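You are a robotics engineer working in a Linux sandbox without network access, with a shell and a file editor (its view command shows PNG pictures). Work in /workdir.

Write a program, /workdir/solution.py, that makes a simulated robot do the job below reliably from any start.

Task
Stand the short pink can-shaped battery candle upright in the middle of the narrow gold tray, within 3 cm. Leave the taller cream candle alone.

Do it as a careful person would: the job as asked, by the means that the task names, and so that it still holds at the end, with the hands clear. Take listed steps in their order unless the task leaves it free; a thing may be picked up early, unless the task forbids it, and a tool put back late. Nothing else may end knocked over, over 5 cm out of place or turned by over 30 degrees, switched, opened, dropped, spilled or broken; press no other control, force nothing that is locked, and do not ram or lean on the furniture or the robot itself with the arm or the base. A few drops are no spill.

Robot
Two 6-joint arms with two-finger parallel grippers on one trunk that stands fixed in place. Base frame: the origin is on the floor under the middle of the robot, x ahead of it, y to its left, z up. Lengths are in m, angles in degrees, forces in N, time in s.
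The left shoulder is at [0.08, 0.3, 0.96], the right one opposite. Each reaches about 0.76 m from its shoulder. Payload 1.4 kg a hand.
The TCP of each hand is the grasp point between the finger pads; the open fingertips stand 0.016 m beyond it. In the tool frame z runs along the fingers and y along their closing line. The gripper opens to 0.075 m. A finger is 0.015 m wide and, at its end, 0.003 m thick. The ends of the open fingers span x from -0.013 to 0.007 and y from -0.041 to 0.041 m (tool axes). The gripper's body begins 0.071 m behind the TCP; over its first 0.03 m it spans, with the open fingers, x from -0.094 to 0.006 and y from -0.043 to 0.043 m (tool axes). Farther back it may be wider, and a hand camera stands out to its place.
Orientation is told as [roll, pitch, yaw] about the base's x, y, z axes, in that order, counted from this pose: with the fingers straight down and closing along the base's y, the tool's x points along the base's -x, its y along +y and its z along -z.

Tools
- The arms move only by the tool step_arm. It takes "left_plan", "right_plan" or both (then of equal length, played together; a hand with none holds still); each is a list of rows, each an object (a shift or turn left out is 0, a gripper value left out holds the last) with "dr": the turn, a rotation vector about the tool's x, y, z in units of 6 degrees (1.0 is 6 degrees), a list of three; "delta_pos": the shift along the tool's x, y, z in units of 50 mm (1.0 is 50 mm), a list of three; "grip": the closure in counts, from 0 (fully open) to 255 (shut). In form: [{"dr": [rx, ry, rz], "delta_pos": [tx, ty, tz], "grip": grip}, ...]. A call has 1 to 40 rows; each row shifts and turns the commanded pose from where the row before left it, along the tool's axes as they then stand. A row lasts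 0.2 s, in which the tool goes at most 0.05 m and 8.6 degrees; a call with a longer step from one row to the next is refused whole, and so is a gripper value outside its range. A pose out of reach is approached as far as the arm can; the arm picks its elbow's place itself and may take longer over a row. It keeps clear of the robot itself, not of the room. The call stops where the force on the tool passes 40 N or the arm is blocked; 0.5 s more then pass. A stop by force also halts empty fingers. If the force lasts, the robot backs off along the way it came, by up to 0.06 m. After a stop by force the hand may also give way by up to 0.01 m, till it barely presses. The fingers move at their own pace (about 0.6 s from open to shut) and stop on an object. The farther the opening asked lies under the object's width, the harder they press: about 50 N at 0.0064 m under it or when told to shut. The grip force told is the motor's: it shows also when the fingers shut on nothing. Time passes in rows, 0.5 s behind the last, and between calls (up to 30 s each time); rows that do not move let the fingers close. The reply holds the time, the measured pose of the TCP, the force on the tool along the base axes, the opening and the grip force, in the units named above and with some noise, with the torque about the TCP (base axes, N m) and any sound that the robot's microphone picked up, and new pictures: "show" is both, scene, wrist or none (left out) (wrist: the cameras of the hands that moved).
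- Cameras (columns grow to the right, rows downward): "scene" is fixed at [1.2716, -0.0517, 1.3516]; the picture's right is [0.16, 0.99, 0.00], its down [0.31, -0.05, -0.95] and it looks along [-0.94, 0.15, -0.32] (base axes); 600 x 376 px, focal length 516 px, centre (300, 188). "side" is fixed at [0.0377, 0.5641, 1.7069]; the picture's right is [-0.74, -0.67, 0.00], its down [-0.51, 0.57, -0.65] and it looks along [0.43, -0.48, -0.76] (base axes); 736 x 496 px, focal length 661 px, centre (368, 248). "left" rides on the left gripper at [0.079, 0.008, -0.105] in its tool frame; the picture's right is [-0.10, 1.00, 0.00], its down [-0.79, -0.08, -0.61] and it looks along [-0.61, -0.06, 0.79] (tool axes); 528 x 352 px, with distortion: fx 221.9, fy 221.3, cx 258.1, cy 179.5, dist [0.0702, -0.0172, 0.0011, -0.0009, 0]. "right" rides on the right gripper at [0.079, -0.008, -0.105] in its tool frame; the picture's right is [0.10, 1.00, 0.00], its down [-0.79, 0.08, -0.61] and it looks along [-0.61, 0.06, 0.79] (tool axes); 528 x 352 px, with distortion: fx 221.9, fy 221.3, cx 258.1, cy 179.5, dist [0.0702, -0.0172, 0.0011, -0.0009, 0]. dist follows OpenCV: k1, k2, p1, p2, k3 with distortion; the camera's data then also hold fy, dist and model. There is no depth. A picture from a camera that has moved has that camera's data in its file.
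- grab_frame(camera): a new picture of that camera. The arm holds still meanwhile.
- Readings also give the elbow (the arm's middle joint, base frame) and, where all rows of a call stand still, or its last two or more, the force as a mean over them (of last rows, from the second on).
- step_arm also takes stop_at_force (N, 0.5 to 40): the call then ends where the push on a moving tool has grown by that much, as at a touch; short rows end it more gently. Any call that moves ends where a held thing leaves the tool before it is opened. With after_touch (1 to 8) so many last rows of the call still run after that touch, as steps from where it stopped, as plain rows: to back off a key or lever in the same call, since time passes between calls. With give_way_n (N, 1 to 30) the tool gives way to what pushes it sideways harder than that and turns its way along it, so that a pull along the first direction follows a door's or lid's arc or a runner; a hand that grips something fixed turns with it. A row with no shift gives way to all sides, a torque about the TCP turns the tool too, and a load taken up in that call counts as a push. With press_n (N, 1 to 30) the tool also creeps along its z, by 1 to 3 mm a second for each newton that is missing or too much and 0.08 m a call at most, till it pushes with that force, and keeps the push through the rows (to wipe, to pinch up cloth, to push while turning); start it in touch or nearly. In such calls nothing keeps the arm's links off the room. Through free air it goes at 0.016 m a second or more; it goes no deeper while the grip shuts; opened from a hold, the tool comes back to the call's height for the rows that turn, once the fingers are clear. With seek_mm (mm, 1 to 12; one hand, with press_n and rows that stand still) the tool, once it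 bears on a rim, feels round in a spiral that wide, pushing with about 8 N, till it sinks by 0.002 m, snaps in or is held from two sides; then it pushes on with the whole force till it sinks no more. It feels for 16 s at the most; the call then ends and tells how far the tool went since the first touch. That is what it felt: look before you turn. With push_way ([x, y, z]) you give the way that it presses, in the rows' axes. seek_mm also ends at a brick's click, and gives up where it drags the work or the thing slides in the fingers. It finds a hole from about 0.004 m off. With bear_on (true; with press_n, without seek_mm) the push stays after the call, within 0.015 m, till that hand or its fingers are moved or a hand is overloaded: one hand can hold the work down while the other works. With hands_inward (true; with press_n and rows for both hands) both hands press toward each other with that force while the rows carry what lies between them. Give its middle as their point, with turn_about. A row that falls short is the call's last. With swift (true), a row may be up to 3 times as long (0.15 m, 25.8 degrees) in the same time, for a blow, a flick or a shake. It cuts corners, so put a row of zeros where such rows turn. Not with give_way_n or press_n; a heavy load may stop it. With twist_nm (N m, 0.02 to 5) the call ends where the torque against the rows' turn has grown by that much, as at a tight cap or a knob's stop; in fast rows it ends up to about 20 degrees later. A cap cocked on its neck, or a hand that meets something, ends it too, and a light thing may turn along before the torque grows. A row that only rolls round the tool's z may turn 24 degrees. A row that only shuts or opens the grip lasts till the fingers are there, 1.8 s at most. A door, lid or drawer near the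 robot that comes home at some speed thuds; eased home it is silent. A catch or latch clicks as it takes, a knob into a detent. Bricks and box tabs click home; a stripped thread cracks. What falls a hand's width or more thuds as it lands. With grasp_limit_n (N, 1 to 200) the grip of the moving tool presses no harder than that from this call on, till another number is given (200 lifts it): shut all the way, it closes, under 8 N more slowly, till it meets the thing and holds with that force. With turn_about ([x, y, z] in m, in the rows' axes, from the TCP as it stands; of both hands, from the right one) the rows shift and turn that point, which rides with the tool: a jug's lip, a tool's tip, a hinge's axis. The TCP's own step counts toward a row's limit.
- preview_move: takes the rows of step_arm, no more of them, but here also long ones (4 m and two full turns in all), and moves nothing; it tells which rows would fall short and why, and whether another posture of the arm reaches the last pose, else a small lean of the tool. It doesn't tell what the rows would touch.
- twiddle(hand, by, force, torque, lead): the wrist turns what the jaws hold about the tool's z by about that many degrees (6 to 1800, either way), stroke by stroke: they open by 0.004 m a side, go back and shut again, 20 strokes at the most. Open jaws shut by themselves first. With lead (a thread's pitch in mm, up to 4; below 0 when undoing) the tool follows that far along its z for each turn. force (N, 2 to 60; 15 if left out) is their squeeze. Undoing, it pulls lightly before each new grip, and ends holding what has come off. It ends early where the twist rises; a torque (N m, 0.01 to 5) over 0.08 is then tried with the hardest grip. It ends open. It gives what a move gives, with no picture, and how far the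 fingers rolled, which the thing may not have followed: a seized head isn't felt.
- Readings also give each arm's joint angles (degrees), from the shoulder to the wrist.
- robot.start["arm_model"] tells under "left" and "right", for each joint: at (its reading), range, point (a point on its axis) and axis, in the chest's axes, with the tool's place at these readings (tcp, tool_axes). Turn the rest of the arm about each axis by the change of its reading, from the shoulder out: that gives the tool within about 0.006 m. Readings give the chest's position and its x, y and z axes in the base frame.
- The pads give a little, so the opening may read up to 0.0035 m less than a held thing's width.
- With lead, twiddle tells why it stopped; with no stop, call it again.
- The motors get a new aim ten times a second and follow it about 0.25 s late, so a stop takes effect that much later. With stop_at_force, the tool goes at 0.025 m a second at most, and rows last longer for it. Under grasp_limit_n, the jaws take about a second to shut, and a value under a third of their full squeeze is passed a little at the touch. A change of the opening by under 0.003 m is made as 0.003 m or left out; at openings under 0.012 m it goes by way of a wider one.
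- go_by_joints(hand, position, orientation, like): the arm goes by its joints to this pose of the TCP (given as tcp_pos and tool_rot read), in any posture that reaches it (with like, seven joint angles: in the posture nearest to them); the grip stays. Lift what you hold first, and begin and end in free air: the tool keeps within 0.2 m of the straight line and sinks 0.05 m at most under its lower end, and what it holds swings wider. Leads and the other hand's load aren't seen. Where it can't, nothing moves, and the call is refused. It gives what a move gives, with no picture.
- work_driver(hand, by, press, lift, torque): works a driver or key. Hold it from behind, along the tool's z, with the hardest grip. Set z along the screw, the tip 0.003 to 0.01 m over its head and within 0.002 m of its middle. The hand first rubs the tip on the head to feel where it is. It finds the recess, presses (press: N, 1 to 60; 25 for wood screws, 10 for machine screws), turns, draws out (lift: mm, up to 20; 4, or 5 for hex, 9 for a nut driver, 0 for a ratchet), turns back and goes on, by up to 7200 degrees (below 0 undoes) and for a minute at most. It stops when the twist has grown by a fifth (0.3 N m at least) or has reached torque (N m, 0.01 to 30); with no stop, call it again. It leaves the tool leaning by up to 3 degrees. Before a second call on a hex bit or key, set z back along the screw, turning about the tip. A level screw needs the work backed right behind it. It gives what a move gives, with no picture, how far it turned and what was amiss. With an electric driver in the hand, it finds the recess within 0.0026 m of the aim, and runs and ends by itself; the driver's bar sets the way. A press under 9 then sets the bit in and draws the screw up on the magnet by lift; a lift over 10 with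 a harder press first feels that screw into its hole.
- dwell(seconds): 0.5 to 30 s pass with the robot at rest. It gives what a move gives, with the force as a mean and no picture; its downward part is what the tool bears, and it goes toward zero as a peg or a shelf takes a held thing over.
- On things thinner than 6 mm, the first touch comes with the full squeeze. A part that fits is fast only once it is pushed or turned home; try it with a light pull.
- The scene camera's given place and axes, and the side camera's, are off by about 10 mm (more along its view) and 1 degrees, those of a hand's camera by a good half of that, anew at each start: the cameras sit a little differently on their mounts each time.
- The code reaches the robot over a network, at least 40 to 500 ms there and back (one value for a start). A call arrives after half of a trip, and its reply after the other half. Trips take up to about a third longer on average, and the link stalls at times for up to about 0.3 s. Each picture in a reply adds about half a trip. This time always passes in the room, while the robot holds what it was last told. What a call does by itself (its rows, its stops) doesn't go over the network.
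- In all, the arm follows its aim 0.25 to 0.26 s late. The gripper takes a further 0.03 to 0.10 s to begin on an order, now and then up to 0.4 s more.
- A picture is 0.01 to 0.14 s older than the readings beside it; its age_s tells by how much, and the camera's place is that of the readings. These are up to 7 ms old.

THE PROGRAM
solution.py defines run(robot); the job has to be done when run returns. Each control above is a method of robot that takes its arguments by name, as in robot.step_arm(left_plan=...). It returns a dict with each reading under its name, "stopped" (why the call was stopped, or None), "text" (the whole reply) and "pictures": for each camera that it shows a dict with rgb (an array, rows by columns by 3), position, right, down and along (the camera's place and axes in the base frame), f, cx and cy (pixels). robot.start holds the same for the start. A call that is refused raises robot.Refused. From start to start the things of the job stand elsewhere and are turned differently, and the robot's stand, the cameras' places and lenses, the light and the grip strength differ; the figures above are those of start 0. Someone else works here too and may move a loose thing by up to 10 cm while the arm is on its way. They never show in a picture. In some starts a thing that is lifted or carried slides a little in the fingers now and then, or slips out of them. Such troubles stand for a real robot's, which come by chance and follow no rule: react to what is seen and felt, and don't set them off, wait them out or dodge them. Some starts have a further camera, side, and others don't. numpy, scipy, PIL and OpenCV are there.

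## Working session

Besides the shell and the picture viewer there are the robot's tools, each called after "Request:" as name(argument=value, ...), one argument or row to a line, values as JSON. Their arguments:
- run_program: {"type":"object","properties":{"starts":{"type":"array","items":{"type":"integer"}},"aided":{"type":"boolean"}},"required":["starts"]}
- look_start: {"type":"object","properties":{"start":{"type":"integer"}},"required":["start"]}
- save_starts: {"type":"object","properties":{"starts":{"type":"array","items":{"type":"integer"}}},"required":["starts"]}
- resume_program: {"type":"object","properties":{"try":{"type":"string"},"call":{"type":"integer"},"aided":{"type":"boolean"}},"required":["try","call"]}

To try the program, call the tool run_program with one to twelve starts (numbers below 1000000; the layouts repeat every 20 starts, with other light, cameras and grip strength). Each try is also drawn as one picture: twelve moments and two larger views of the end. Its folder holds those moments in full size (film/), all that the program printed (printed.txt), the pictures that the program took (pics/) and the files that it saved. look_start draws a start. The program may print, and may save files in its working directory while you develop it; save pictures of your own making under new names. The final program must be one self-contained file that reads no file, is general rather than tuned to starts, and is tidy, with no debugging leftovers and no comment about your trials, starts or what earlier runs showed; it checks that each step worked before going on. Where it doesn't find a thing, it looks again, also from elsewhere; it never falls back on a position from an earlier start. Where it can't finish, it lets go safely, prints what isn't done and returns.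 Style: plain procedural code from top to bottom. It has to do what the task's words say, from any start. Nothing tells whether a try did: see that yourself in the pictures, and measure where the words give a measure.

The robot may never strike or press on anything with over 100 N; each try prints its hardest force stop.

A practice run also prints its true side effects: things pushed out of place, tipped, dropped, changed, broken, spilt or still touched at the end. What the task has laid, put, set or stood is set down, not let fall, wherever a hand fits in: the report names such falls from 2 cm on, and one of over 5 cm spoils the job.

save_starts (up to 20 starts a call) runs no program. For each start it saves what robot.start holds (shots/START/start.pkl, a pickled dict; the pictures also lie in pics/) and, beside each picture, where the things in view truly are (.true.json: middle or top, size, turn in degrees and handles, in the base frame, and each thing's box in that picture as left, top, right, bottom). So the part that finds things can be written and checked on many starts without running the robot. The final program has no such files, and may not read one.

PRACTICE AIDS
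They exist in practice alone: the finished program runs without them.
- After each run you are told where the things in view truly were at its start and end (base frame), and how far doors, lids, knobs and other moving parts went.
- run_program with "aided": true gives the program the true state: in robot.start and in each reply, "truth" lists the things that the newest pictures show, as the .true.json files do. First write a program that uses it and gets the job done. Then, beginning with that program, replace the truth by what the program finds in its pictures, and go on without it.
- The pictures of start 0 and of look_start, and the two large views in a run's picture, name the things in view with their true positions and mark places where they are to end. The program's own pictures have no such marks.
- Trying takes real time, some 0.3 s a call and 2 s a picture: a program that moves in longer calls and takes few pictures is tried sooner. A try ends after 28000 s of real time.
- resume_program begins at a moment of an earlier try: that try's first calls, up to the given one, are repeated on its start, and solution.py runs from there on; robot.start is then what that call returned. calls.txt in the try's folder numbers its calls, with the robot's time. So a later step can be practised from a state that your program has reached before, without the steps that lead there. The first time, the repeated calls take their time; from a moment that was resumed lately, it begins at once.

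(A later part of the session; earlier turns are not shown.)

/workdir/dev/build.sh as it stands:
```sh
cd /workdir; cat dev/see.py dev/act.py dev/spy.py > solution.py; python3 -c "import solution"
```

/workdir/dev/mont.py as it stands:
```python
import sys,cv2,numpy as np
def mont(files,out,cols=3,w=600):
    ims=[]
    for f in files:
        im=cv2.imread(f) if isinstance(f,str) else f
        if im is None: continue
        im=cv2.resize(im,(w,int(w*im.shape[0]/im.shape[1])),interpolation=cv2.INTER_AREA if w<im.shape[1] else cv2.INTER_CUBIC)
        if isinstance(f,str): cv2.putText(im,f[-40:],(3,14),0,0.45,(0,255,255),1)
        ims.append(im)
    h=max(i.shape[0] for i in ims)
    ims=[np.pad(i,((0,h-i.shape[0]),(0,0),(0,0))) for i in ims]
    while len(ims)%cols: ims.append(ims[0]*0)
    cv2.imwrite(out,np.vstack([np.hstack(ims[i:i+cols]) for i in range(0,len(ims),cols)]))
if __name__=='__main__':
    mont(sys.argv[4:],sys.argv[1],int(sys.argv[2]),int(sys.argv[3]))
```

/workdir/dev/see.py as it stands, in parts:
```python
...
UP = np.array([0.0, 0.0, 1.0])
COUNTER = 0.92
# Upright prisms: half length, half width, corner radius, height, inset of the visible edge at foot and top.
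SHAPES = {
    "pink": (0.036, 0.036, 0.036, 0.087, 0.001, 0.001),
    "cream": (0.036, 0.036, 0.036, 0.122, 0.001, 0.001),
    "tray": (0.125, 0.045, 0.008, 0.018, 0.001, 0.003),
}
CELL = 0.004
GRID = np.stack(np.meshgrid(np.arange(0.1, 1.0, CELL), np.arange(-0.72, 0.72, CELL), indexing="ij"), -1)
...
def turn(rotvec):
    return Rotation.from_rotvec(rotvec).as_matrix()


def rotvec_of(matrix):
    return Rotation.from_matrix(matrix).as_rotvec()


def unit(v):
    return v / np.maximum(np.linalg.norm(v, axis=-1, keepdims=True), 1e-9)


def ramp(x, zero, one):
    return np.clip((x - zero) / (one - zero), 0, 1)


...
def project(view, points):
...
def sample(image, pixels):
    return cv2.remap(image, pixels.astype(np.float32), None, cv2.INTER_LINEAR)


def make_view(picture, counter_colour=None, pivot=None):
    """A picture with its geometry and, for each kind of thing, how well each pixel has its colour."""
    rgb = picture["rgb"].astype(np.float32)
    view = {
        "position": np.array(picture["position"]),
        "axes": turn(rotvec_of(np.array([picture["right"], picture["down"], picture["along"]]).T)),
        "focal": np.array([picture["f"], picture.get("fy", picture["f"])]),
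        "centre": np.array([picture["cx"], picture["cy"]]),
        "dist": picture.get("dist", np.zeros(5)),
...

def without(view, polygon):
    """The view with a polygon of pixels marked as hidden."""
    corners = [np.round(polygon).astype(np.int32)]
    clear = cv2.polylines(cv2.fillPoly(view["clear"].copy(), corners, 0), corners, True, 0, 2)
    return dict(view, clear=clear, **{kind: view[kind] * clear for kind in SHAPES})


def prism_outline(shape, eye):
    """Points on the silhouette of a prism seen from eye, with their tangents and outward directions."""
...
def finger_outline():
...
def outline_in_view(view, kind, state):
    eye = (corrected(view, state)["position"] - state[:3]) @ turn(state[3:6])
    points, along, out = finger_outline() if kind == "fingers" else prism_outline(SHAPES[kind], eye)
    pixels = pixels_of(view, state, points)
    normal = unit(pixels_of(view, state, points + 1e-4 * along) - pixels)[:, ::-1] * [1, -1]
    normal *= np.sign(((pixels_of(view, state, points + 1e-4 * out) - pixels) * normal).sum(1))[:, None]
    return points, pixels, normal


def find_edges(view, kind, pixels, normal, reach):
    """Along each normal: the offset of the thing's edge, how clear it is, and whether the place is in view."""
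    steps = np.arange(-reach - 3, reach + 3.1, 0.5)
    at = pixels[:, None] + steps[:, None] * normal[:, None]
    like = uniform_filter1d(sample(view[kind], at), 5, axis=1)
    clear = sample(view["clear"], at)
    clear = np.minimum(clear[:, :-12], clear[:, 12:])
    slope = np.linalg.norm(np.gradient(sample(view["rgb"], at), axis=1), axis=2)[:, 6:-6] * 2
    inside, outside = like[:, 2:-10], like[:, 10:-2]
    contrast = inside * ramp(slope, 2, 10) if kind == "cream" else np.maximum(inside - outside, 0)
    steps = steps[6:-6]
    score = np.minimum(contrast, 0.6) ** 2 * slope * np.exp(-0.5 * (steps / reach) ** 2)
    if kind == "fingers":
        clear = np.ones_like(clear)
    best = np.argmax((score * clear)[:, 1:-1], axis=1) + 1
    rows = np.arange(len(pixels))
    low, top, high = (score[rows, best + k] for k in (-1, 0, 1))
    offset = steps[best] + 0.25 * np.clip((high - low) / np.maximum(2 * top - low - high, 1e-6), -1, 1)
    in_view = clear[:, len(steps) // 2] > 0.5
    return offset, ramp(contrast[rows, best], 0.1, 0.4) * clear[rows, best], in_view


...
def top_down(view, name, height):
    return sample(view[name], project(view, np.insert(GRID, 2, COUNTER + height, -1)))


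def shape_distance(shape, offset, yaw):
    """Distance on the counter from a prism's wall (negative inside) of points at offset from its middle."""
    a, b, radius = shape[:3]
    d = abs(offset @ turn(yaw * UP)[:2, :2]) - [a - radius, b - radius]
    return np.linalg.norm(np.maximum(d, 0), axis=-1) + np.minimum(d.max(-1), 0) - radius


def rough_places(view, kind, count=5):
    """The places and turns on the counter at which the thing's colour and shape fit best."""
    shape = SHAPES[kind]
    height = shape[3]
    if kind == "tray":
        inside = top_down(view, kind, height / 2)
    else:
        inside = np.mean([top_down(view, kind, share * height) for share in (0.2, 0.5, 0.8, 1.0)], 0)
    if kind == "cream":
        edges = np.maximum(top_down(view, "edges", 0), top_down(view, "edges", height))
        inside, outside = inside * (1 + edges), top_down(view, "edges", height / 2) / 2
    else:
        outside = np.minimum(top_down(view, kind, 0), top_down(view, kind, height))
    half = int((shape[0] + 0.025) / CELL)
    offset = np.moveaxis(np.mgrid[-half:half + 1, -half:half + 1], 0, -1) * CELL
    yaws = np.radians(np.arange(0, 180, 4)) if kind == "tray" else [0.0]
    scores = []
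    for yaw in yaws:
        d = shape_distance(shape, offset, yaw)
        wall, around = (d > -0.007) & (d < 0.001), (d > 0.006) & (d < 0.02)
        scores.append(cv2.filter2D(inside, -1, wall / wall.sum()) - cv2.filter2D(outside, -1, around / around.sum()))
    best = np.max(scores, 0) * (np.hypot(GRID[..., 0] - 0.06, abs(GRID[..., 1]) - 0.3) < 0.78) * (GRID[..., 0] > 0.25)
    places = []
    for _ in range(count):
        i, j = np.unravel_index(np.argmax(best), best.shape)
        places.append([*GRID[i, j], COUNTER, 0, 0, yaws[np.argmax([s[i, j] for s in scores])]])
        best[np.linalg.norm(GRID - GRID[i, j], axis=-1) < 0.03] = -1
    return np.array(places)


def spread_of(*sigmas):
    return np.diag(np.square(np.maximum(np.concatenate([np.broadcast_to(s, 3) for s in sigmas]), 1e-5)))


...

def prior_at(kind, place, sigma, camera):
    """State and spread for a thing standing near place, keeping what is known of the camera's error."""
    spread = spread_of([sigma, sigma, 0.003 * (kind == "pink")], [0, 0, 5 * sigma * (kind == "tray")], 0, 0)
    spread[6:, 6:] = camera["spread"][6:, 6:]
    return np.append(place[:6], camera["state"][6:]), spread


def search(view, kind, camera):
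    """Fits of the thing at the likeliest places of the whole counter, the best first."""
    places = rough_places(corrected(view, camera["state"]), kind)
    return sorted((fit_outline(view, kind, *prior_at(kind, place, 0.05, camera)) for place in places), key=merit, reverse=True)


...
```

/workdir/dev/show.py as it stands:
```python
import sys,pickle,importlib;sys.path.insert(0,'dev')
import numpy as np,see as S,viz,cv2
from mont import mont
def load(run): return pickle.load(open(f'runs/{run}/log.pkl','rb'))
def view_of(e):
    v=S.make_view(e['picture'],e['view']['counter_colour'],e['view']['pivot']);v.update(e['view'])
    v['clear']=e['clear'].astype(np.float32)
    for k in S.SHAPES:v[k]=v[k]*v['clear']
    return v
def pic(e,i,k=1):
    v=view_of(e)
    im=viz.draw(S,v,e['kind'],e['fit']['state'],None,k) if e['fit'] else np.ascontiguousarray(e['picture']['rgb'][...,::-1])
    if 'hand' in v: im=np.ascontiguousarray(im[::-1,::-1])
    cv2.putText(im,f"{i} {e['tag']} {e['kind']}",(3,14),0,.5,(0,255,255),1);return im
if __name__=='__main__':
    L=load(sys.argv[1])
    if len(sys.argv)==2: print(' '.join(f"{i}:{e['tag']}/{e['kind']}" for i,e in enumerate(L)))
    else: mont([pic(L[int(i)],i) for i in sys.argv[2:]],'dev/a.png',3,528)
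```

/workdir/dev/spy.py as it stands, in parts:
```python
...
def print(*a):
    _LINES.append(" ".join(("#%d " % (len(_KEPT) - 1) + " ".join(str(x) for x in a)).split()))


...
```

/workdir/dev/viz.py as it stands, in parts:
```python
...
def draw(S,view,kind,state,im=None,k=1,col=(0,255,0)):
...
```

```bash
cd /workdir && cp dev/see.py dev/see_v1.py && cp dev/act.py dev/act_v1.py && python3 - <<'EOF'
s=open('dev/see.py').read()
def rep(a,b):
    global s
    assert s.count(a)==1,a
    s=s.replace(a,b)
rep('''    "pink": (0.036, 0.036, 0.036, 0.087, 0.001, 0.001),
    "cream": (0.036, 0.036, 0.036, 0.122, 0.001, 0.001),
    "tray": (0.125, 0.045, 0.008, 0.018, 0.001, 0.003),
''','''    "tray": (0.125, 0.045, 0.006, 0.017, 0.0015, 0.003),
    "pink": (RADIUS, RADIUS, RADIUS, 0.0877, 0.0005, 0.0005),
    "cream": (RADIUS, RADIUS, RADIUS, 0.122, 0.0005, 0.0005),
''')
rep('COUNTER = 0.92\n','COUNTER = 0.92\nRADIUS = 0.036\n')
a=s.index('def make_view');b=s.index('def without')
s=s[:a]+'''def counter_colour_in(view, colour):
    """The counter's colour, which tells the camera's cast. Where the counter is overexposed, the grey hand tells it."""
    middle = GRID[(abs(GRID - [0.6, 0.0]) < [0.15, 0.35]).all(-1)][None, ::3]
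    seen = sample(colour, project(view, np.insert(middle, 2, COUNTER, -1)))[0]
    seen = seen[seen[:, 2] > 0]
    wood = seen[(seen[:, 1] > 0.15) & (seen[:, 2] > np.percentile(seen[:, 2], 40))]
    if len(wood) > 50 and np.median(wood[:, 0] + wood[:, 2]) < np.log(250):
        return np.median(wood, 0)
    return colour[colour[..., 2] < np.percentile(colour[..., 2], 15)].mean(0) + [0.07, 0.17, 1.3]


def make_view(picture, counter_colour=None, pivot=None):
    """A picture with its geometry and, for each kind of thing, how well each pixel has its colour."""
    rgb = picture["rgb"].astype(np.float32)
    view = {
        "position": np.array(picture["position"]),
        "axes": turn(rotvec_of(np.array([picture["right"], picture["down"], picture["along"]]).T)),
        "focal": np.array([picture["f"], picture.get("fy", picture["f"])]),
        "centre": np.array([picture["cx"], picture["cy"]]),
        "dist": picture.get("dist", np.zeros(5)),
        "rgb": cv2.GaussianBlur(rgb, (0, 0), 0.7),
        "glare": (rgb[..., 1] > 250).mean() > 0.2,
    }
    view["pivot"] = view["position"] if pivot is None else pivot
    rgb = cv2.GaussianBlur(rgb, (0, 0), 0.9)
    r, g, b = np.moveaxis(np.log(rgb + 4), -1, 0)
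    colour = np.dstack([r - g, g - b, g])
    view["counter_colour"] = counter_colour_in(view, colour) if counter_colour is None else counter_colour
    red, yellow, light = np.moveaxis(colour - np.float32(view["counter_colour"]), -1, 0)
    clipped = ramp(rgb[..., 0], 245, 252)
    red = np.maximum(red, clipped - 1) + 0.12 * clipped * ramp(abs(yellow + 0.12), 0.09, 0.05) * ramp(rgb[..., 1], 240, 230)
    rosy = red - 0.5 * np.maximum(yellow, 0) - 0.5 * np.maximum(-0.18 - yellow, 0)
    view["pink"] = ramp(rosy, 0.04, 0.12) * ramp(yellow, 0.3, 0.12) * ramp(light, -2.3, -1.9)
    view["tray"] = ramp(yellow, 0.05, 0.35) * ramp(red, -0.1, -0.02)
    view["cream"] = ramp(abs(red), 0.13, 0.08) * ramp(abs(yellow), 0.2, 0.13) * ramp(light, -0.95, -0.75)
    view["fingers"] = ramp(light + np.maximum(red, 0) + np.maximum(yellow, 0), -0.5, -1.3)
    down, right = np.gradient(g)
    grain = np.dstack([down ** 2 - right ** 2, -2 * down * right]) / (down ** 2 + right ** 2 + 0.015 ** 2)[..., None]
    view["grain"] = cv2.GaussianBlur(grain, (0, 0), 1.2)
    edges = cv2.GaussianBlur(ramp(np.hypot(down, right), 0.008, 0.03), (0, 0), 1.2)
    view["bare"] = np.float32((abs(red) < 0.09) & (abs(yellow) < 0.13) & (light > -0.45) & (edges < 0.4))
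    view["clear"] = np.ones_like(light)
    return view


'''+s[b:]
rep('''    points, along, out = finger_outline() if kind == "fingers" else prism_outline(SHAPES[kind], eye)
''','''    points, along, out = finger_outline() if kind == "fingers" else prism_outline(SHAPES[kind], eye)
    if kind == "pink" and view["glare"] and eye[2] > SHAPES[kind][3]:
        points, along, out = (part[out[:, 2] <= 0] for part in (points, along, out))  # its top is bleached white
''')
a=s.index('def rough_places');b=s.index('    best = np.max(scores, 0)')
s=s[:a]+'''def colour_scores(view, kind, yaws):
    """For each turn and each place on the counter: how well the thing's colour fills its wall and ends beyond it."""
    shape = SHAPES[kind]
    inside = np.mean([top_down(view, kind, share * shape[3]) for share in ([0.5] if kind == "tray" else [0.2, 0.5, 0.8, 1.0])], 0)
    outside = np.minimum(top_down(view, kind, 0), top_down(view, kind, shape[3]))
    half = int((shape[0] + 0.025) / CELL)
    offset = np.moveaxis(np.mgrid[-half:half + 1, -half:half + 1], 0, -1) * CELL
    scores = []
    for yaw in yaws:
        d = shape_distance(shape, offset, yaw)
        wall, around = (d > -0.007) & (d < 0.001), (d > 0.006) & (d < 0.02)
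        scores.append(cv2.filter2D(inside, -1, wall / wall.sum()) - cv2.filter2D(outside, -1, around / around.sum()))
    return scores


def edge_scores(view, kind):
    """For each place on the counter: how well the picture's edges run along the outline of a candle standing there."""
    toward = unit(view["position"][:2] - GRID)
    across = toward[..., ::-1] * [-1, 1]
    half = [(angle, 0) for angle in np.radians([-90, -45, 0, 45])] + [(np.pi / 2, share) for share in (0, 0.25, 0.5, 0.75)]
    corners = [project(view, np.insert(GRID + RADIUS * (np.cos(angle) * toward + np.sin(angle) * across), 2, COUNTER + share * SHAPES[kind][3], -1))
               for angle, share in half + [(angle + np.pi, 1 - share) for angle, share in half]]
    score = 0
    for p, q in zip(corners, corners[1:] + corners[:1]):
        x, y = np.moveaxis(unit(q - p), -1, 0)
        score += np.clip((sample(view["grain"], (p + q) / 2) * np.dstack([x * x - y * y, 2 * x * y])).sum(-1), -0.1, 0.4)
    return [score * np.mean([top_down(view, kind, share * SHAPES[kind][3]) for share in (0.2, 0.5, 0.8)], 0)]


def rough_places(view, kind, count=5):
    """The places and turns on the counter at which the thing fits best."""
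    yaws = np.radians(np.arange(0, 180, 4)) if kind == "tray" else [0.0]
    scores = edge_scores(view, kind) if kind == "cream" else colour_scores(view, kind, yaws)
'''+s[b:]
rep('''def prior_at(kind, place, sigma, camera):
    """State and spread for a thing standing near place, keeping what is known of the camera's error."""
    spread = spread_of([sigma, sigma, 0.003 * (kind == "pink")], [0, 0, 5 * sigma * (kind == "tray")], 0, 0)''',
'''def prior_at(kind, place, sigma, camera, tilt=0):
    """State and spread for a thing standing near place, keeping what is known of the camera's error."""
    spread = spread_of([sigma, sigma, 0.003 * (kind == "pink") + RADIUS * tilt], [tilt, tilt, 5 * sigma * (kind == "tray")], 0, 0)''')
open('dev/see.py','w').write(s)
EOF
cat > dev/t_cream.py <<'EOF'
import sys,glob,pickle,time;sys.path.insert(0,'dev')
import numpy as np, see as S
from multiprocessing import Pool
def fresh(e):
    v=S.make_view(e['picture'],None,e['view']['pivot']);v.update({k:e['view'][k] for k in('position','axes')})
    return S.without(v,e['view']['hand']) if 'hand' in e['view'] else v
def one(d):
    L=pickle.load(open(d+'/log.pkl','rb'))
    out=[]
    for kind in sys.argv[1].split(','):
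      for i,e in [(i,e) for i,e in enumerate(L) if e['tag']=='locate' and e['kind']==kind][:4]:
        v=fresh(e);t=e['true'][kind];t0=time.time()
        F=S.search(v,kind,dict(state=np.zeros(12),spread=S.spread_of(0,0,*((0.06,0.008) if 'hand' in e['view'] else (0.015,0.007)))))
        good=[f for f in F if np.linalg.norm(f['state'][:2]-t[:2])<0.07];bad=[f for f in F if np.linalg.norm(f['state'][:2]-t[:2])>=0.07]
        out.append('%.1f/%.1f'%(max(map(S.merit,good),default=0),max(map(S.merit,bad),default=0)))
      out.append('(%.1fs) |'%(time.time()-t0))
    return d[5:].ljust(12)+' '.join(out)
if __name__=='__main__':
    with Pool(2) as p: print('\n'.join(p.map(one,sorted(glob.glob('runs/00[689]_*'),key=lambda d:int(d.split('start')[1])))))
EOF
OMP_NUM_THREADS=1 python3 dev/t_cream.py cream,pink,tray
```

```text
008_start0  1.7/1.4 1.9/1.2 1.8/0.9 1.9/1.3 (0.2s) | 1.7/0.8 1.9/0.0 0.9/0.5 1.9/0.7 (0.1s) | 0.0/0.8 1.5/1.0 0.9/1.3 0.8/0.6 (0.5s) |
006_start1  0.0/1.1 1.7/1.0 0.0/1.0 1.7/0.8 (0.2s) | 1.7/0.0 1.7/0.0 1.4/0.0 1.8/0.0 (0.1s) | 1.3/0.8 1.7/0.8 1.5/1.0 1.9/0.0 (0.5s) |
006_start2  1.7/1.2 1.8/0.9 1.4/0.8 1.9/1.3 (0.2s) | 1.7/0.0 1.8/0.0 1.7/0.0 1.9/0.0 (0.1s) | 2.0/0.0 1.7/0.6 0.0/1.4 1.2/0.5 (0.5s) |
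008_start3  0.0/1.5 1.8/1.4 0.0/0.6 2.0/1.3 (0.2s) | 1.9/0.0 2.0/1.2 1.9/0.0 2.0/0.0 (0.1s) | 1.8/1.2 1.9/0.6 1.0/0.5 2.0/0.0 (0.5s) |
006_start4  0.0/1.4 1.8/1.4 1.7/1.0 1.8/0.5 (0.2s) | 0.0/0.6 1.9/0.0 1.9/0.0 1.8/0.0 (0.1s) | 1.9/0.7 0.0/1.1 1.6/0.0 1.9/0.0 (0.5s) |
008_start5  0.0/1.6 1.6/1.3 1.4/0.8 2.0/1.5 (0.2s) | 1.9/0.0 1.8/1.3 0.9/0.4 1.6/0.0 (0.1s) | 1.8/1.0 2.0/0.0 1.6/0.0 1.9/0.0 (0.5s) |
008_start6  1.8/1.5 1.9/1.4 1.6/1.1 1.4/1.0 (0.2s) | 1.9/0.0 1.9/0.9 1.9/0.0 2.0/0.0 (0.1s) | 1.8/0.0 1.3/0.7 1.5/0.0 1.2/0.6 (0.5s) |
008_start7  1.7/1.4 1.4/0.9 1.9/1.0 1.9/1.2 (0.2s) | 1.7/0.3 1.8/0.9 1.9/0.0 1.5/0.8 (0.1s) | 1.4/1.0 1.8/1.7 1.4/0.9 1.8/0.9 (0.5s) |
008_start8  0.0/1.5 1.8/1.5 1.9/0.8 1.7/1.1 (0.2s) | 1.9/0.0 1.9/0.7 0.8/0.3 1.8/0.0 (0.1s) | 1.9/0.8 1.7/0.9 0.2/0.5 1.5/0.7 (0.5s) |
008_start9  0.0/1.3 1.6/1.5 1.8/0.0 1.7/0.9 (0.2s) | 1.8/0.0 1.8/0.0 2.0/0.0 0.6/0.3 (0.1s) | 1.8/0.7 1.7/0.7 1.9/0.0 1.2/0.8 (0.5s) |
009_start10 0.0/1.5 1.6/1.5 1.9/0.8 1.8/1.3 (0.2s) | 1.3/0.0 1.7/0.0 1.8/0.0 2.0/0.0 (0.1s) | 1.7/0.7 1.7/1.1 2.0/0.0 1.5/0.7 (0.5s) |
009_start11 1.9/1.7 1.8/1.2 1.7/0.9 1.8/1.3 (0.2s) | 1.6/1.0 1.8/0.9 1.6/0.0 2.0/0.5 (0.1s) | 1.3/0.9 1.8/0.0 2.0/0.0 0.8/0.5 (0.5s) |
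009_start12 1.8/1.3 1.7/1.2 1.9/0.9 1.7/1.1 (0.2s) | 1.9/0.0 1.8/0.0 1.8/0.0 2.0/0.0 (0.1s) | 1.8/0.4 1.9/0.0 1.7/0.8 1.6/0.0 (0.5s) |
009_start13 0.0/1.3 1.9/1.4 1.3/1.0 1.7/1.2 (0.2s) | 1.7/0.0 1.9/0.0 1.5/0.0 1.7/0.0 (0.1s) | 1.9/0.7 1.7/0.8 1.1/0.7 1.1/0.8 (0.5s) |
006_start14 1.1/1.4 1.8/1.3 1.8/1.1 1.7/1.0 (0.2s) | 1.9/0.0 2.0/0.0 1.9/0.0 1.9/0.0 (0.1s) | 1.9/0.8 0.0/0.7 1.9/0.0 0.9/0.8 (0.5s) |
006_start15 1.3/1.5 0.0/1.6 2.0/1.0 0.0/1.3 (0.2s) | 1.9/0.0 0.0/1.2 1.8/0.0 1.9/0.7 (0.1s) | 1.6/1.1 1.8/1.6 1.4/1.0 1.0/0.5 (0.5s) |
008_start16 0.0/1.4 1.7/1.2 1.8/0.0 1.6/1.0 (0.2s) | 2.0/0.0 1.9/1.3 1.8/0.0 2.0/0.0 (0.1s) | 1.8/0.0 1.9/1.7 1.7/0.0 1.9/0.0 (0.5s) |
006_start16 0.0/1.4 1.7/1.2 1.8/0.0 1.6/1.0 (0.2s) | 1.9/0.0 1.9/1.3 1.8/0.0 2.0/0.0 (0.1s) | 1.9/0.0 1.9/0.0 1.7/0.0 1.9/0.0 (0.5s) |
009_start17 1.9/1.6 1.7/1.3 1.3/1.0 1.8/1.1 (0.2s) | 2.0/1.2 1.8/1.1 1.5/0.0 1.8/0.4 (0.1s) | 1.8/1.0 1.6/0.0 0.0/1.4 2.0/0.0 (0.5s) |
009_start18 1.6/1.2 0.0/1.6 2.0/0.0 1.6/1.1 (0.2s) | 1.9/0.0 1.9/0.0 1.2/0.6 1.8/0.0 (0.1s) | 1.9/0.8 1.3/1.1 1.4/0.0 1.1/0.6 (0.5s) |
009_start19 1.3/1.4 0.0/1.3 1.9/1.1 0.0/1.1 (0.2s) | 1.9/0.0 0.0/1.3 1.8/0.6 0.0/0.7 (0.1s) | 1.7/1.0 1.9/1.0 1.7/1.1 2.0/0.0 (0.5s) |
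```

```bash
cd /workdir && cat > dev/t_one.py <<'EOF'
import sys,pickle;sys.path.insert(0,'dev')
import numpy as np,see as S,cv2,viz
from show import load
from t_cream import fresh
from mont import mont
ims=[]
for a in sys.argv[1:]:
    r,i=a.split(':');e=load(r)[int(i)];v=fresh(e)
    f=S.search(v,e['kind'],dict(state=np.zeros(12),spread=S.spread_of(0,0,*((0.06,0.008) if 'hand' in e['view'] else (0.015,0.007)))))[0]
    im=viz.draw(S,v,e['kind'],f['state'],None,1)
    m=(np.dstack([0*v['pink'],v['tray'],v['pink']])*255).astype(np.uint8)
    c=S.project(v,e['true'][e['kind']][:3]).astype(int)
    for x in(im,m):
        x=cv2.getRectSubPix(x,(220,140),(float(c[0]),float(c[1])-10));ims.append(cv2.resize(x,None,fx=1.8,fy=1.8))
mont(ims,'dev/a.png',4,396)
EOF
python3 dev/t_one.py 008_start0:6 008_start0:7 006_start2:6 008_start8:6 009_start11:7 009_start17:6 006_start14:7 008_start0:4 008_start9:3 006_start4:0
```

```text
(no output)
```

View /workdir/dev/a.png

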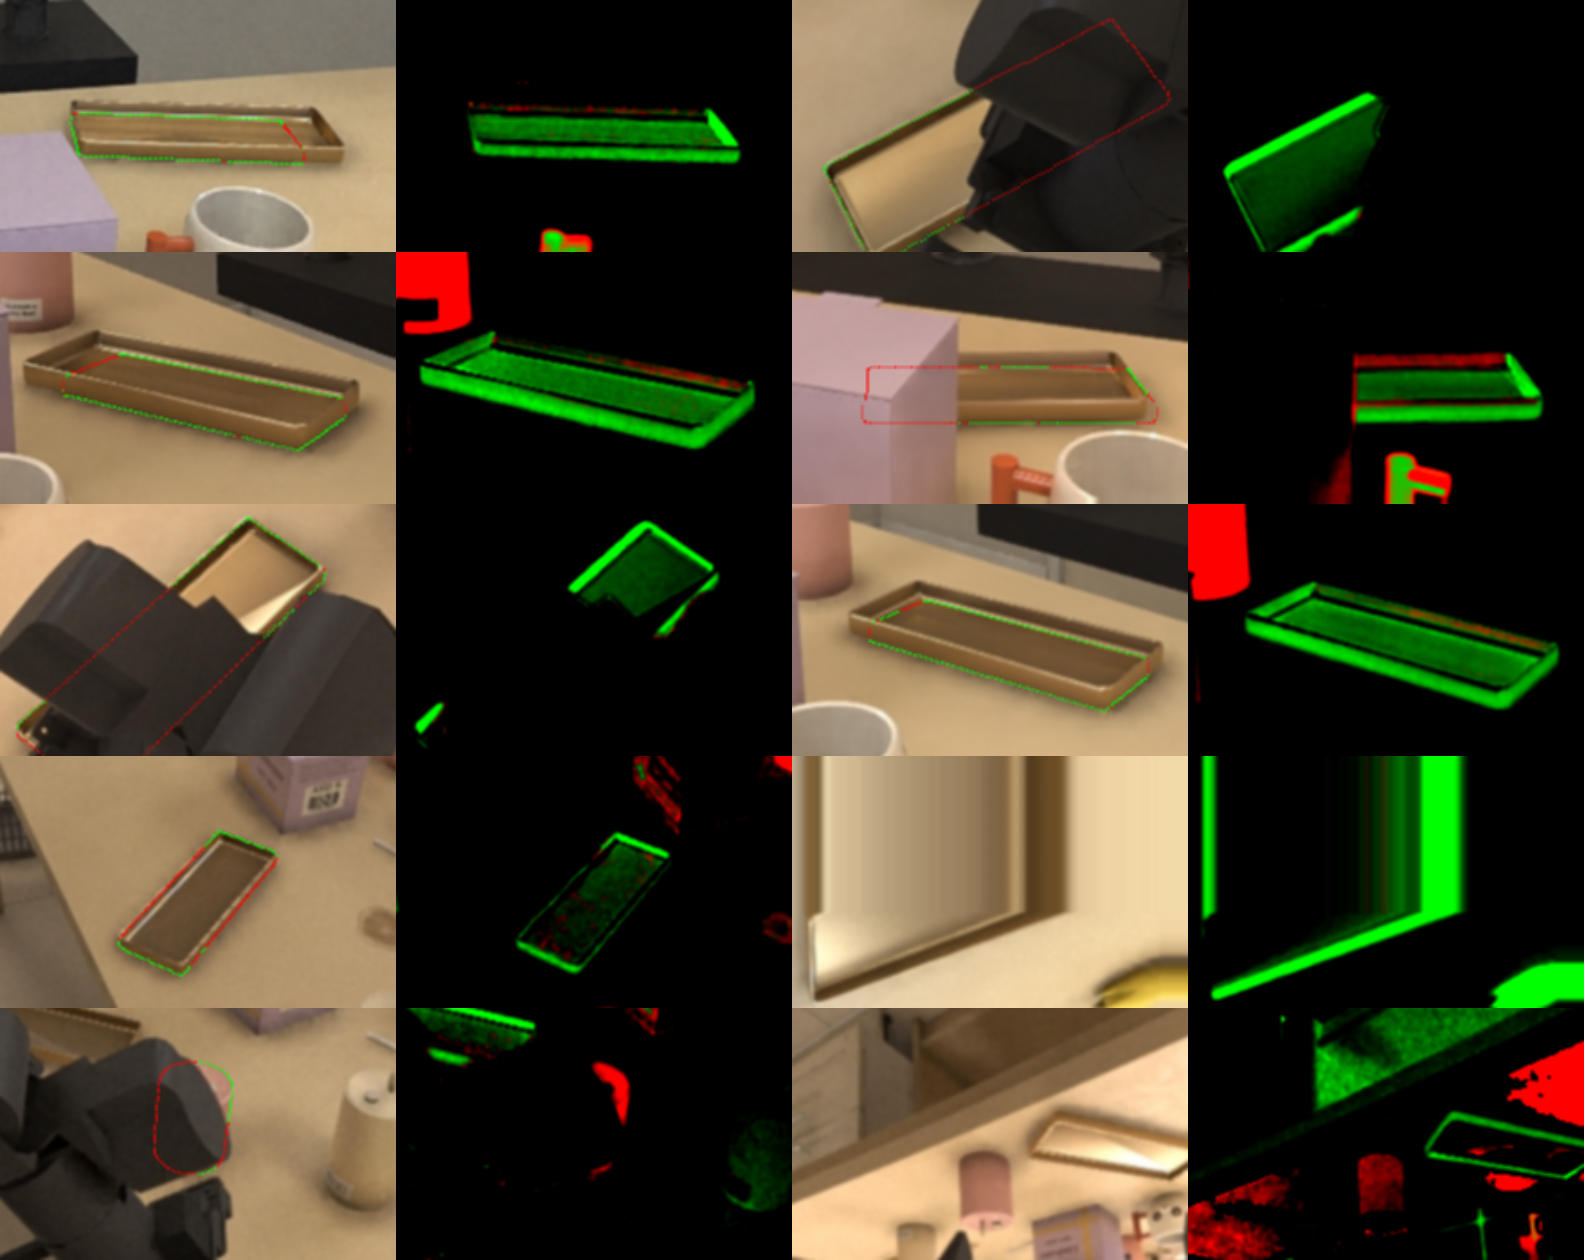

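```bash
cd /workdir && python3 - <<'EOF'
import sys,glob,pickle;sys.path.insert(0,'/workdir/dev')
import numpy as np,cv2,os,see as S
np.set_printoptions(precision=3,suppress=True)
R={0:[],1:[]}
for d in sorted(glob.glob('runs/00[689]_*'),key=lambda d:int(d.split('start')[1])):
    L=pickle.load(open(d+'/log.pkl','rb'))
    for k,e in enumerate(L[:2]):
        c=e['view']['counter_colour']
        r,g,b=np.moveaxis(np.log(cv2.GaussianBlur(e['picture']['rgb'].astype(np.float32),(0,0),.9)+4),-1,0);col=np.dstack([r-g,g-b,g])
        low=col[-110:,110:-110].reshape(-1,3);h=low[low[:,2]<np.median(low[:,2])].mean(0)
        h2=col[-30:,180:-180].reshape(-1,3).mean(0)
        if np.exp(c[0]+c[2])<240:R[k].append(np.r_[c-h,c-h2])
        else: print(d,k,c,h,h2)
for k in R: print(k,np.mean(R[k],0),np.std(R[k],0))
EOF
```

```text
runs/006_start4 0 [0.194 0.29  5.333] [0.156 0.176 3.529] [0.153 0.171 3.56 ]
runs/009_start10 0 [0.    0.209 5.555] [0.093 0.128 4.26 ] [0.09  0.127 4.199]
runs/009_start18 0 [0.076 0.238 5.48 ] [0.087 0.103 3.753] [0.09  0.108 3.767]
0 [0.039 0.108 1.855 0.045 0.121 1.836] [0.012 0.014 0.093 0.013 0.02  0.144]
1 [0.032 0.12  1.919 0.053 0.151 1.896] [0.015 0.026 0.095 0.015 0.046 0.16 ]
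```

```bash
cd /workdir && python3 - <<'EOF'
s=open('dev/see.py').read()
def rep(a,b):
    global s
    assert s.count(a)==1,a
    s=s.replace(a,b)
rep('''    return colour[colour[..., 2] < np.percentile(colour[..., 2], 15)].mean(0) + [0.07, 0.17, 1.3]
''','''    low = colour[-110:, 110:-110]
    return low[low[..., 2] <= np.median(low[..., 2])].mean(0) + [0.035, 0.115, 1.85]
''')
rep('''    view["tray"] = ramp(yellow, 0.05, 0.35) * ramp(red, -0.1, -0.02)
''','''    brown = 0.45 * ramp(light, -0.35, -0.65) * ramp(yellow, -0.08, -0.02) * ramp(red, 0.0, 0.05)
    view["tray"] = np.maximum(ramp(yellow, 0.05, 0.35) * ramp(red + clipped, -0.1, -0.02), brown)
''')
rep('red = np.maximum(red, clipped - 1) + 0.12','red = np.maximum(red, clipped - 1) + 0.12')
open('dev/see.py','w').write(s)
EOF
OMP_NUM_THREADS=1 python3 dev/t_cream.py pink,tray
```

```text
008_start0  1.7/0.8 1.9/0.0 0.9/0.5 1.9/0.7 (0.1s) | 0.0/0.9 1.3/1.0 1.9/0.0 0.8/0.6 (0.5s) |
006_start1  1.7/0.0 1.7/0.0 1.4/0.0 1.8/0.0 (0.1s) | 1.2/0.8 1.7/0.7 1.5/0.0 1.9/0.0 (0.5s) |
006_start2  1.7/0.0 1.8/0.0 1.7/0.0 1.9/0.0 (0.1s) | 1.9/0.0 1.9/0.0 1.7/0.0 1.2/0.5 (0.5s) |
008_start3  1.9/0.0 2.0/1.2 1.9/0.0 2.0/0.0 (0.1s) | 1.9/1.1 1.9/0.6 1.4/0.8 1.8/0.0 (0.5s) |
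006_start4  1.9/0.0 1.9/0.0 1.9/0.0 1.8/0.0 (0.1s) | 1.8/0.0 0.0/0.9 1.9/0.0 1.8/0.0 (0.5s) |
008_start5  1.9/0.0 1.8/1.3 0.9/0.4 1.6/0.0 (0.1s) | 1.7/0.9 1.8/1.2 1.6/0.0 2.0/0.0 (0.5s) |
008_start6  1.9/0.0 1.9/0.9 1.9/0.0 2.0/0.0 (0.1s) | 1.5/0.0 1.3/0.8 1.4/1.0 0.0/1.4 (0.5s) |
008_start7  1.7/0.3 1.8/0.9 1.9/0.0 1.5/0.8 (0.1s) | 1.4/1.0 1.9/1.6 1.3/0.0 1.9/0.9 (0.5s) |
008_start8  1.9/0.0 1.9/0.7 0.8/0.3 1.8/0.0 (0.1s) | 1.7/0.9 1.8/1.0 0.8/0.7 1.5/0.7 (0.5s) |
008_start9  1.8/0.0 1.8/0.0 2.0/0.0 0.6/0.3 (0.1s) | 1.7/0.7 1.7/1.4 1.9/1.1 1.2/0.8 (0.5s) |
009_start10 0.0/0.8 1.7/0.0 1.8/0.0 2.0/0.0 (0.1s) | 1.8/0.8 1.8/1.1 1.9/0.0 1.4/0.8 (0.5s) |
009_start11 1.6/1.0 1.8/0.9 1.6/0.0 2.0/0.5 (0.1s) | 1.3/0.9 1.9/0.0 1.9/0.0 0.8/0.8 (0.5s) |
009_start12 1.9/0.0 1.8/0.0 1.8/0.0 2.0/0.0 (0.1s) | 1.8/0.4 1.9/1.0 1.7/1.1 1.2/0.8 (0.5s) |
009_start13 1.7/0.0 1.9/0.0 1.5/0.0 1.7/0.0 (0.1s) | 1.7/0.8 1.5/0.9 1.1/0.8 1.1/0.7 (0.5s) |
006_start14 1.9/0.0 2.0/0.0 1.9/0.0 1.9/0.0 (0.1s) | 1.9/0.8 0.0/1.1 1.9/0.0 1.1/0.8 (0.5s) |
006_start15 1.9/0.0 0.0/1.2 1.8/0.0 1.9/0.7 (0.1s) | 1.6/1.0 1.8/1.6 1.7/0.0 1.0/0.5 (0.5s) |
008_start16 2.0/0.0 1.9/1.3 1.8/0.0 2.0/0.0 (0.1s) | 1.8/0.0 1.9/1.7 1.7/0.0 1.6/1.3 (0.5s) |
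006_start16 1.9/0.0 1.9/1.3 1.8/0.0 2.0/0.0 (0.1s) | 1.9/0.0 1.9/1.7 1.7/0.0 1.6/1.3 (0.6s) |
009_start17 2.0/1.2 1.8/1.1 1.5/0.0 1.8/0.4 (0.1s) | 1.8/0.0 1.8/0.8 1.9/0.0 2.0/0.0 (0.5s) |
009_start18 1.9/0.0 1.9/0.0 1.2/0.6 1.8/0.0 (0.1s) | 1.5/0.9 1.4/1.0 1.1/0.9 1.3/0.7 (0.5s) |
009_start19 1.9/0.0 0.0/1.3 1.8/0.6 0.0/0.7 (0.1s) | 1.6/0.9 1.9/0.0 1.7/1.1 1.5/1.1 (0.5s) |
```

```bash
cd /workdir && python3 - <<'EOF'
s=open('dev/see.py').read()
def rep(a,b):
    global s
    assert s.count(a)==1,a
    s=s.replace(a,b)
rep('''    brown = 0.45 * ramp(light, -0.35, -0.65) * ramp(yellow, -0.08, -0.02) * ramp(red, 0.0, 0.05)
    view["tray"] = np.maximum(ramp(yellow, 0.05, 0.35) * ramp(red + clipped, -0.1, -0.02), brown)
''','''    view["tray"] = ramp(yellow, 0.05, 0.35) * ramp(red, -0.1, -0.02)
    view["brown"] = 0.5 * ramp(light, -0.2, -0.9) * ramp(yellow, -0.08, -0.02) * ramp(red, -0.02, 0.04)
''')
rep('''    like = uniform_filter1d(sample(view[kind], at), 5, axis=1)
''','''    like = uniform_filter1d([sample(view[name], at) for name in (["tray", "brown"] if kind == "tray" else [kind])], 5)
''')
rep('''    inside, outside = like[:, 2:-10], like[:, 10:-2]
    contrast = inside * ramp(slope, 2, 10) if kind == "cream" else np.maximum(inside - outside, 0)
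''','''    inside, outside = like[..., 2:-10], like[..., 10:-2]
    contrast = inside[0] * ramp(slope, 2, 10) if kind == "cream" else np.maximum(inside - outside, 0).max(0)
''')
open('dev/see.py','w').write(s)
import sys;sys.path.insert(0,'dev')
import numpy as np
from show import load
a=load('009_start10')[0]['picture']['rgb'][::-1,::-1]
print(a[200:225:6,298:322:7].tolist())
EOF
OMP_NUM_THREADS=1 python3 dev/t_cream.py tray | cut -c1-45 | paste - -; python3 - <<'EOF'
import sys,os;os.chdir('/workdir');sys.path.insert(0,'dev')
import numpy as np,see as S,viz
from show import load
from t_cream import fresh
from mont import mont
ims=[]
for r,i in(('008_start7',5),('006_start15',5),('008_start16',5),('006_start15',1),('009_start19',1),('009_start11',8)):
    e=load(r)[i];v=fresh(e)
    F=S.search(v,e['kind'],dict(state=np.zeros(12),spread=S.spread_of(0,0,0.06,0.008)))
    f=[f for f in F if np.linalg.norm(f['state'][:2]-e['true'][e['kind']][:2])>0.07][0]
    print(r,f['state'].round(2),e['true'][e['kind']].round(2))
    ims.append(np.ascontiguousarray(viz.draw(S,v,e['kind'],f['state'],None,1)[::-1,::-1]))
mont(ims,'dev/a.png',3,528)
EOF
```

```text
[[[254, 235, 189], [255, 233, 187], [255, 227, 180], [252, 205, 158]], [[255, 237, 190], [255, 230, 184], [255, 224, 177], [252, 204, 156]], [[255, 228, 181], [255, 225, 179], [254, 215, 170], [255, 199, 152]], [[244, 203, 159], [255, 252, 217], [255, 254, 213], [251, 173, 131]], [[233, 163, 129], [255, 255, 222], [255, 255, 216], [199, 133, 100]]]
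008_start0  0.0/0.9 1.5/1.0 1.7/1.2 0.8/0.6 (	006_start1  1.3/0.8 1.7/0.7 1.5/0.0 1.9/0.0 (
006_start2  2.0/0.0 1.8/0.6 1.7/1.4 1.2/0.5 (	008_start3  1.9/1.2 1.9/0.6 1.4/0.5 2.0/0.0 (
006_start4  2.0/0.0 0.0/1.1 1.7/0.0 1.9/0.0 (	008_start5  1.8/1.0 2.0/0.0 1.6/0.0 1.9/0.0 (
008_start6  1.8/0.0 1.3/0.8 1.5/0.0 1.2/1.2 (	008_start7  1.4/1.0 1.8/1.7 1.4/0.9 1.8/1.0 (
008_start8  1.9/0.9 1.8/0.9 0.7/0.5 1.5/0.7 (	008_start9  1.8/0.7 1.6/0.7 1.9/0.0 1.3/0.8 (
009_start10 1.8/0.8 1.8/1.1 2.0/0.0 1.5/0.7 (	009_start11 1.3/0.9 1.9/0.0 2.0/0.0 0.8/0.6 (
009_start12 1.8/0.4 1.9/1.0 1.6/1.2 1.6/0.0 (	009_start13 1.9/0.8 1.7/0.8 1.1/0.8 1.2/0.8 (
006_start14 1.9/0.8 0.0/1.0 1.9/0.0 0.9/0.8 (	006_start15 1.6/1.1 1.8/1.6 1.6/0.9 1.1/0.5 (
008_start16 1.8/0.0 1.9/1.7 1.7/0.0 1.9/0.0 (	006_start16 1.9/0.0 1.9/1.7 1.7/0.0 1.9/0.0 (
009_start17 1.8/1.0 1.8/0.0 1.9/1.3 2.0/0.0 (	009_start18 2.0/0.0 1.4/1.1 1.6/0.0 1.1/0.6 (
009_start19 1.7/1.0 1.9/1.0 1.8/1.1 2.0/0.0 (	
008_start7 [ 0.38  0.31  0.92 -0.   -0.    1.86  0.01  0.13 -0.01  0.    0.   -0.  ] [0.4  0.23 0.92 0.   0.   1.99]
006_start15 [ 0.48  0.31  0.92 -0.   -0.    1.84  0.01  0.16 -0.03  0.    0.    0.  ] [0.47 0.2  0.92 0.   0.   2.15]
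008_start16 [ 0.61  0.26  0.92 -0.   -0.    1.44  0.07  0.08  0.    0.    0.   -0.  ] [ 0.58  0.17  0.92  0.    0.   -1.5 ]
006_start15 [ 0.86  0.15  0.92  0.    0.   -0.   -0.03 -0.04  0.   -0.   -0.    0.  ] [ 0.36 -0.24  0.92  0.    0.    0.  ]
009_start19 [ 0.67 -0.    0.92 -0.    0.   -0.    0.03  0.02 -0.   -0.   -0.   -0.  ] [ 0.36 -0.24  0.92  0.    0.    0.  ]
009_start11 [ 0.74 -0.03  0.92  0.   -0.   -0.   -0.03 -0.05  0.   -0.    0.    0.  ] [ 0.63 -0.06  0.92  0.    0.   -0.  ]
```

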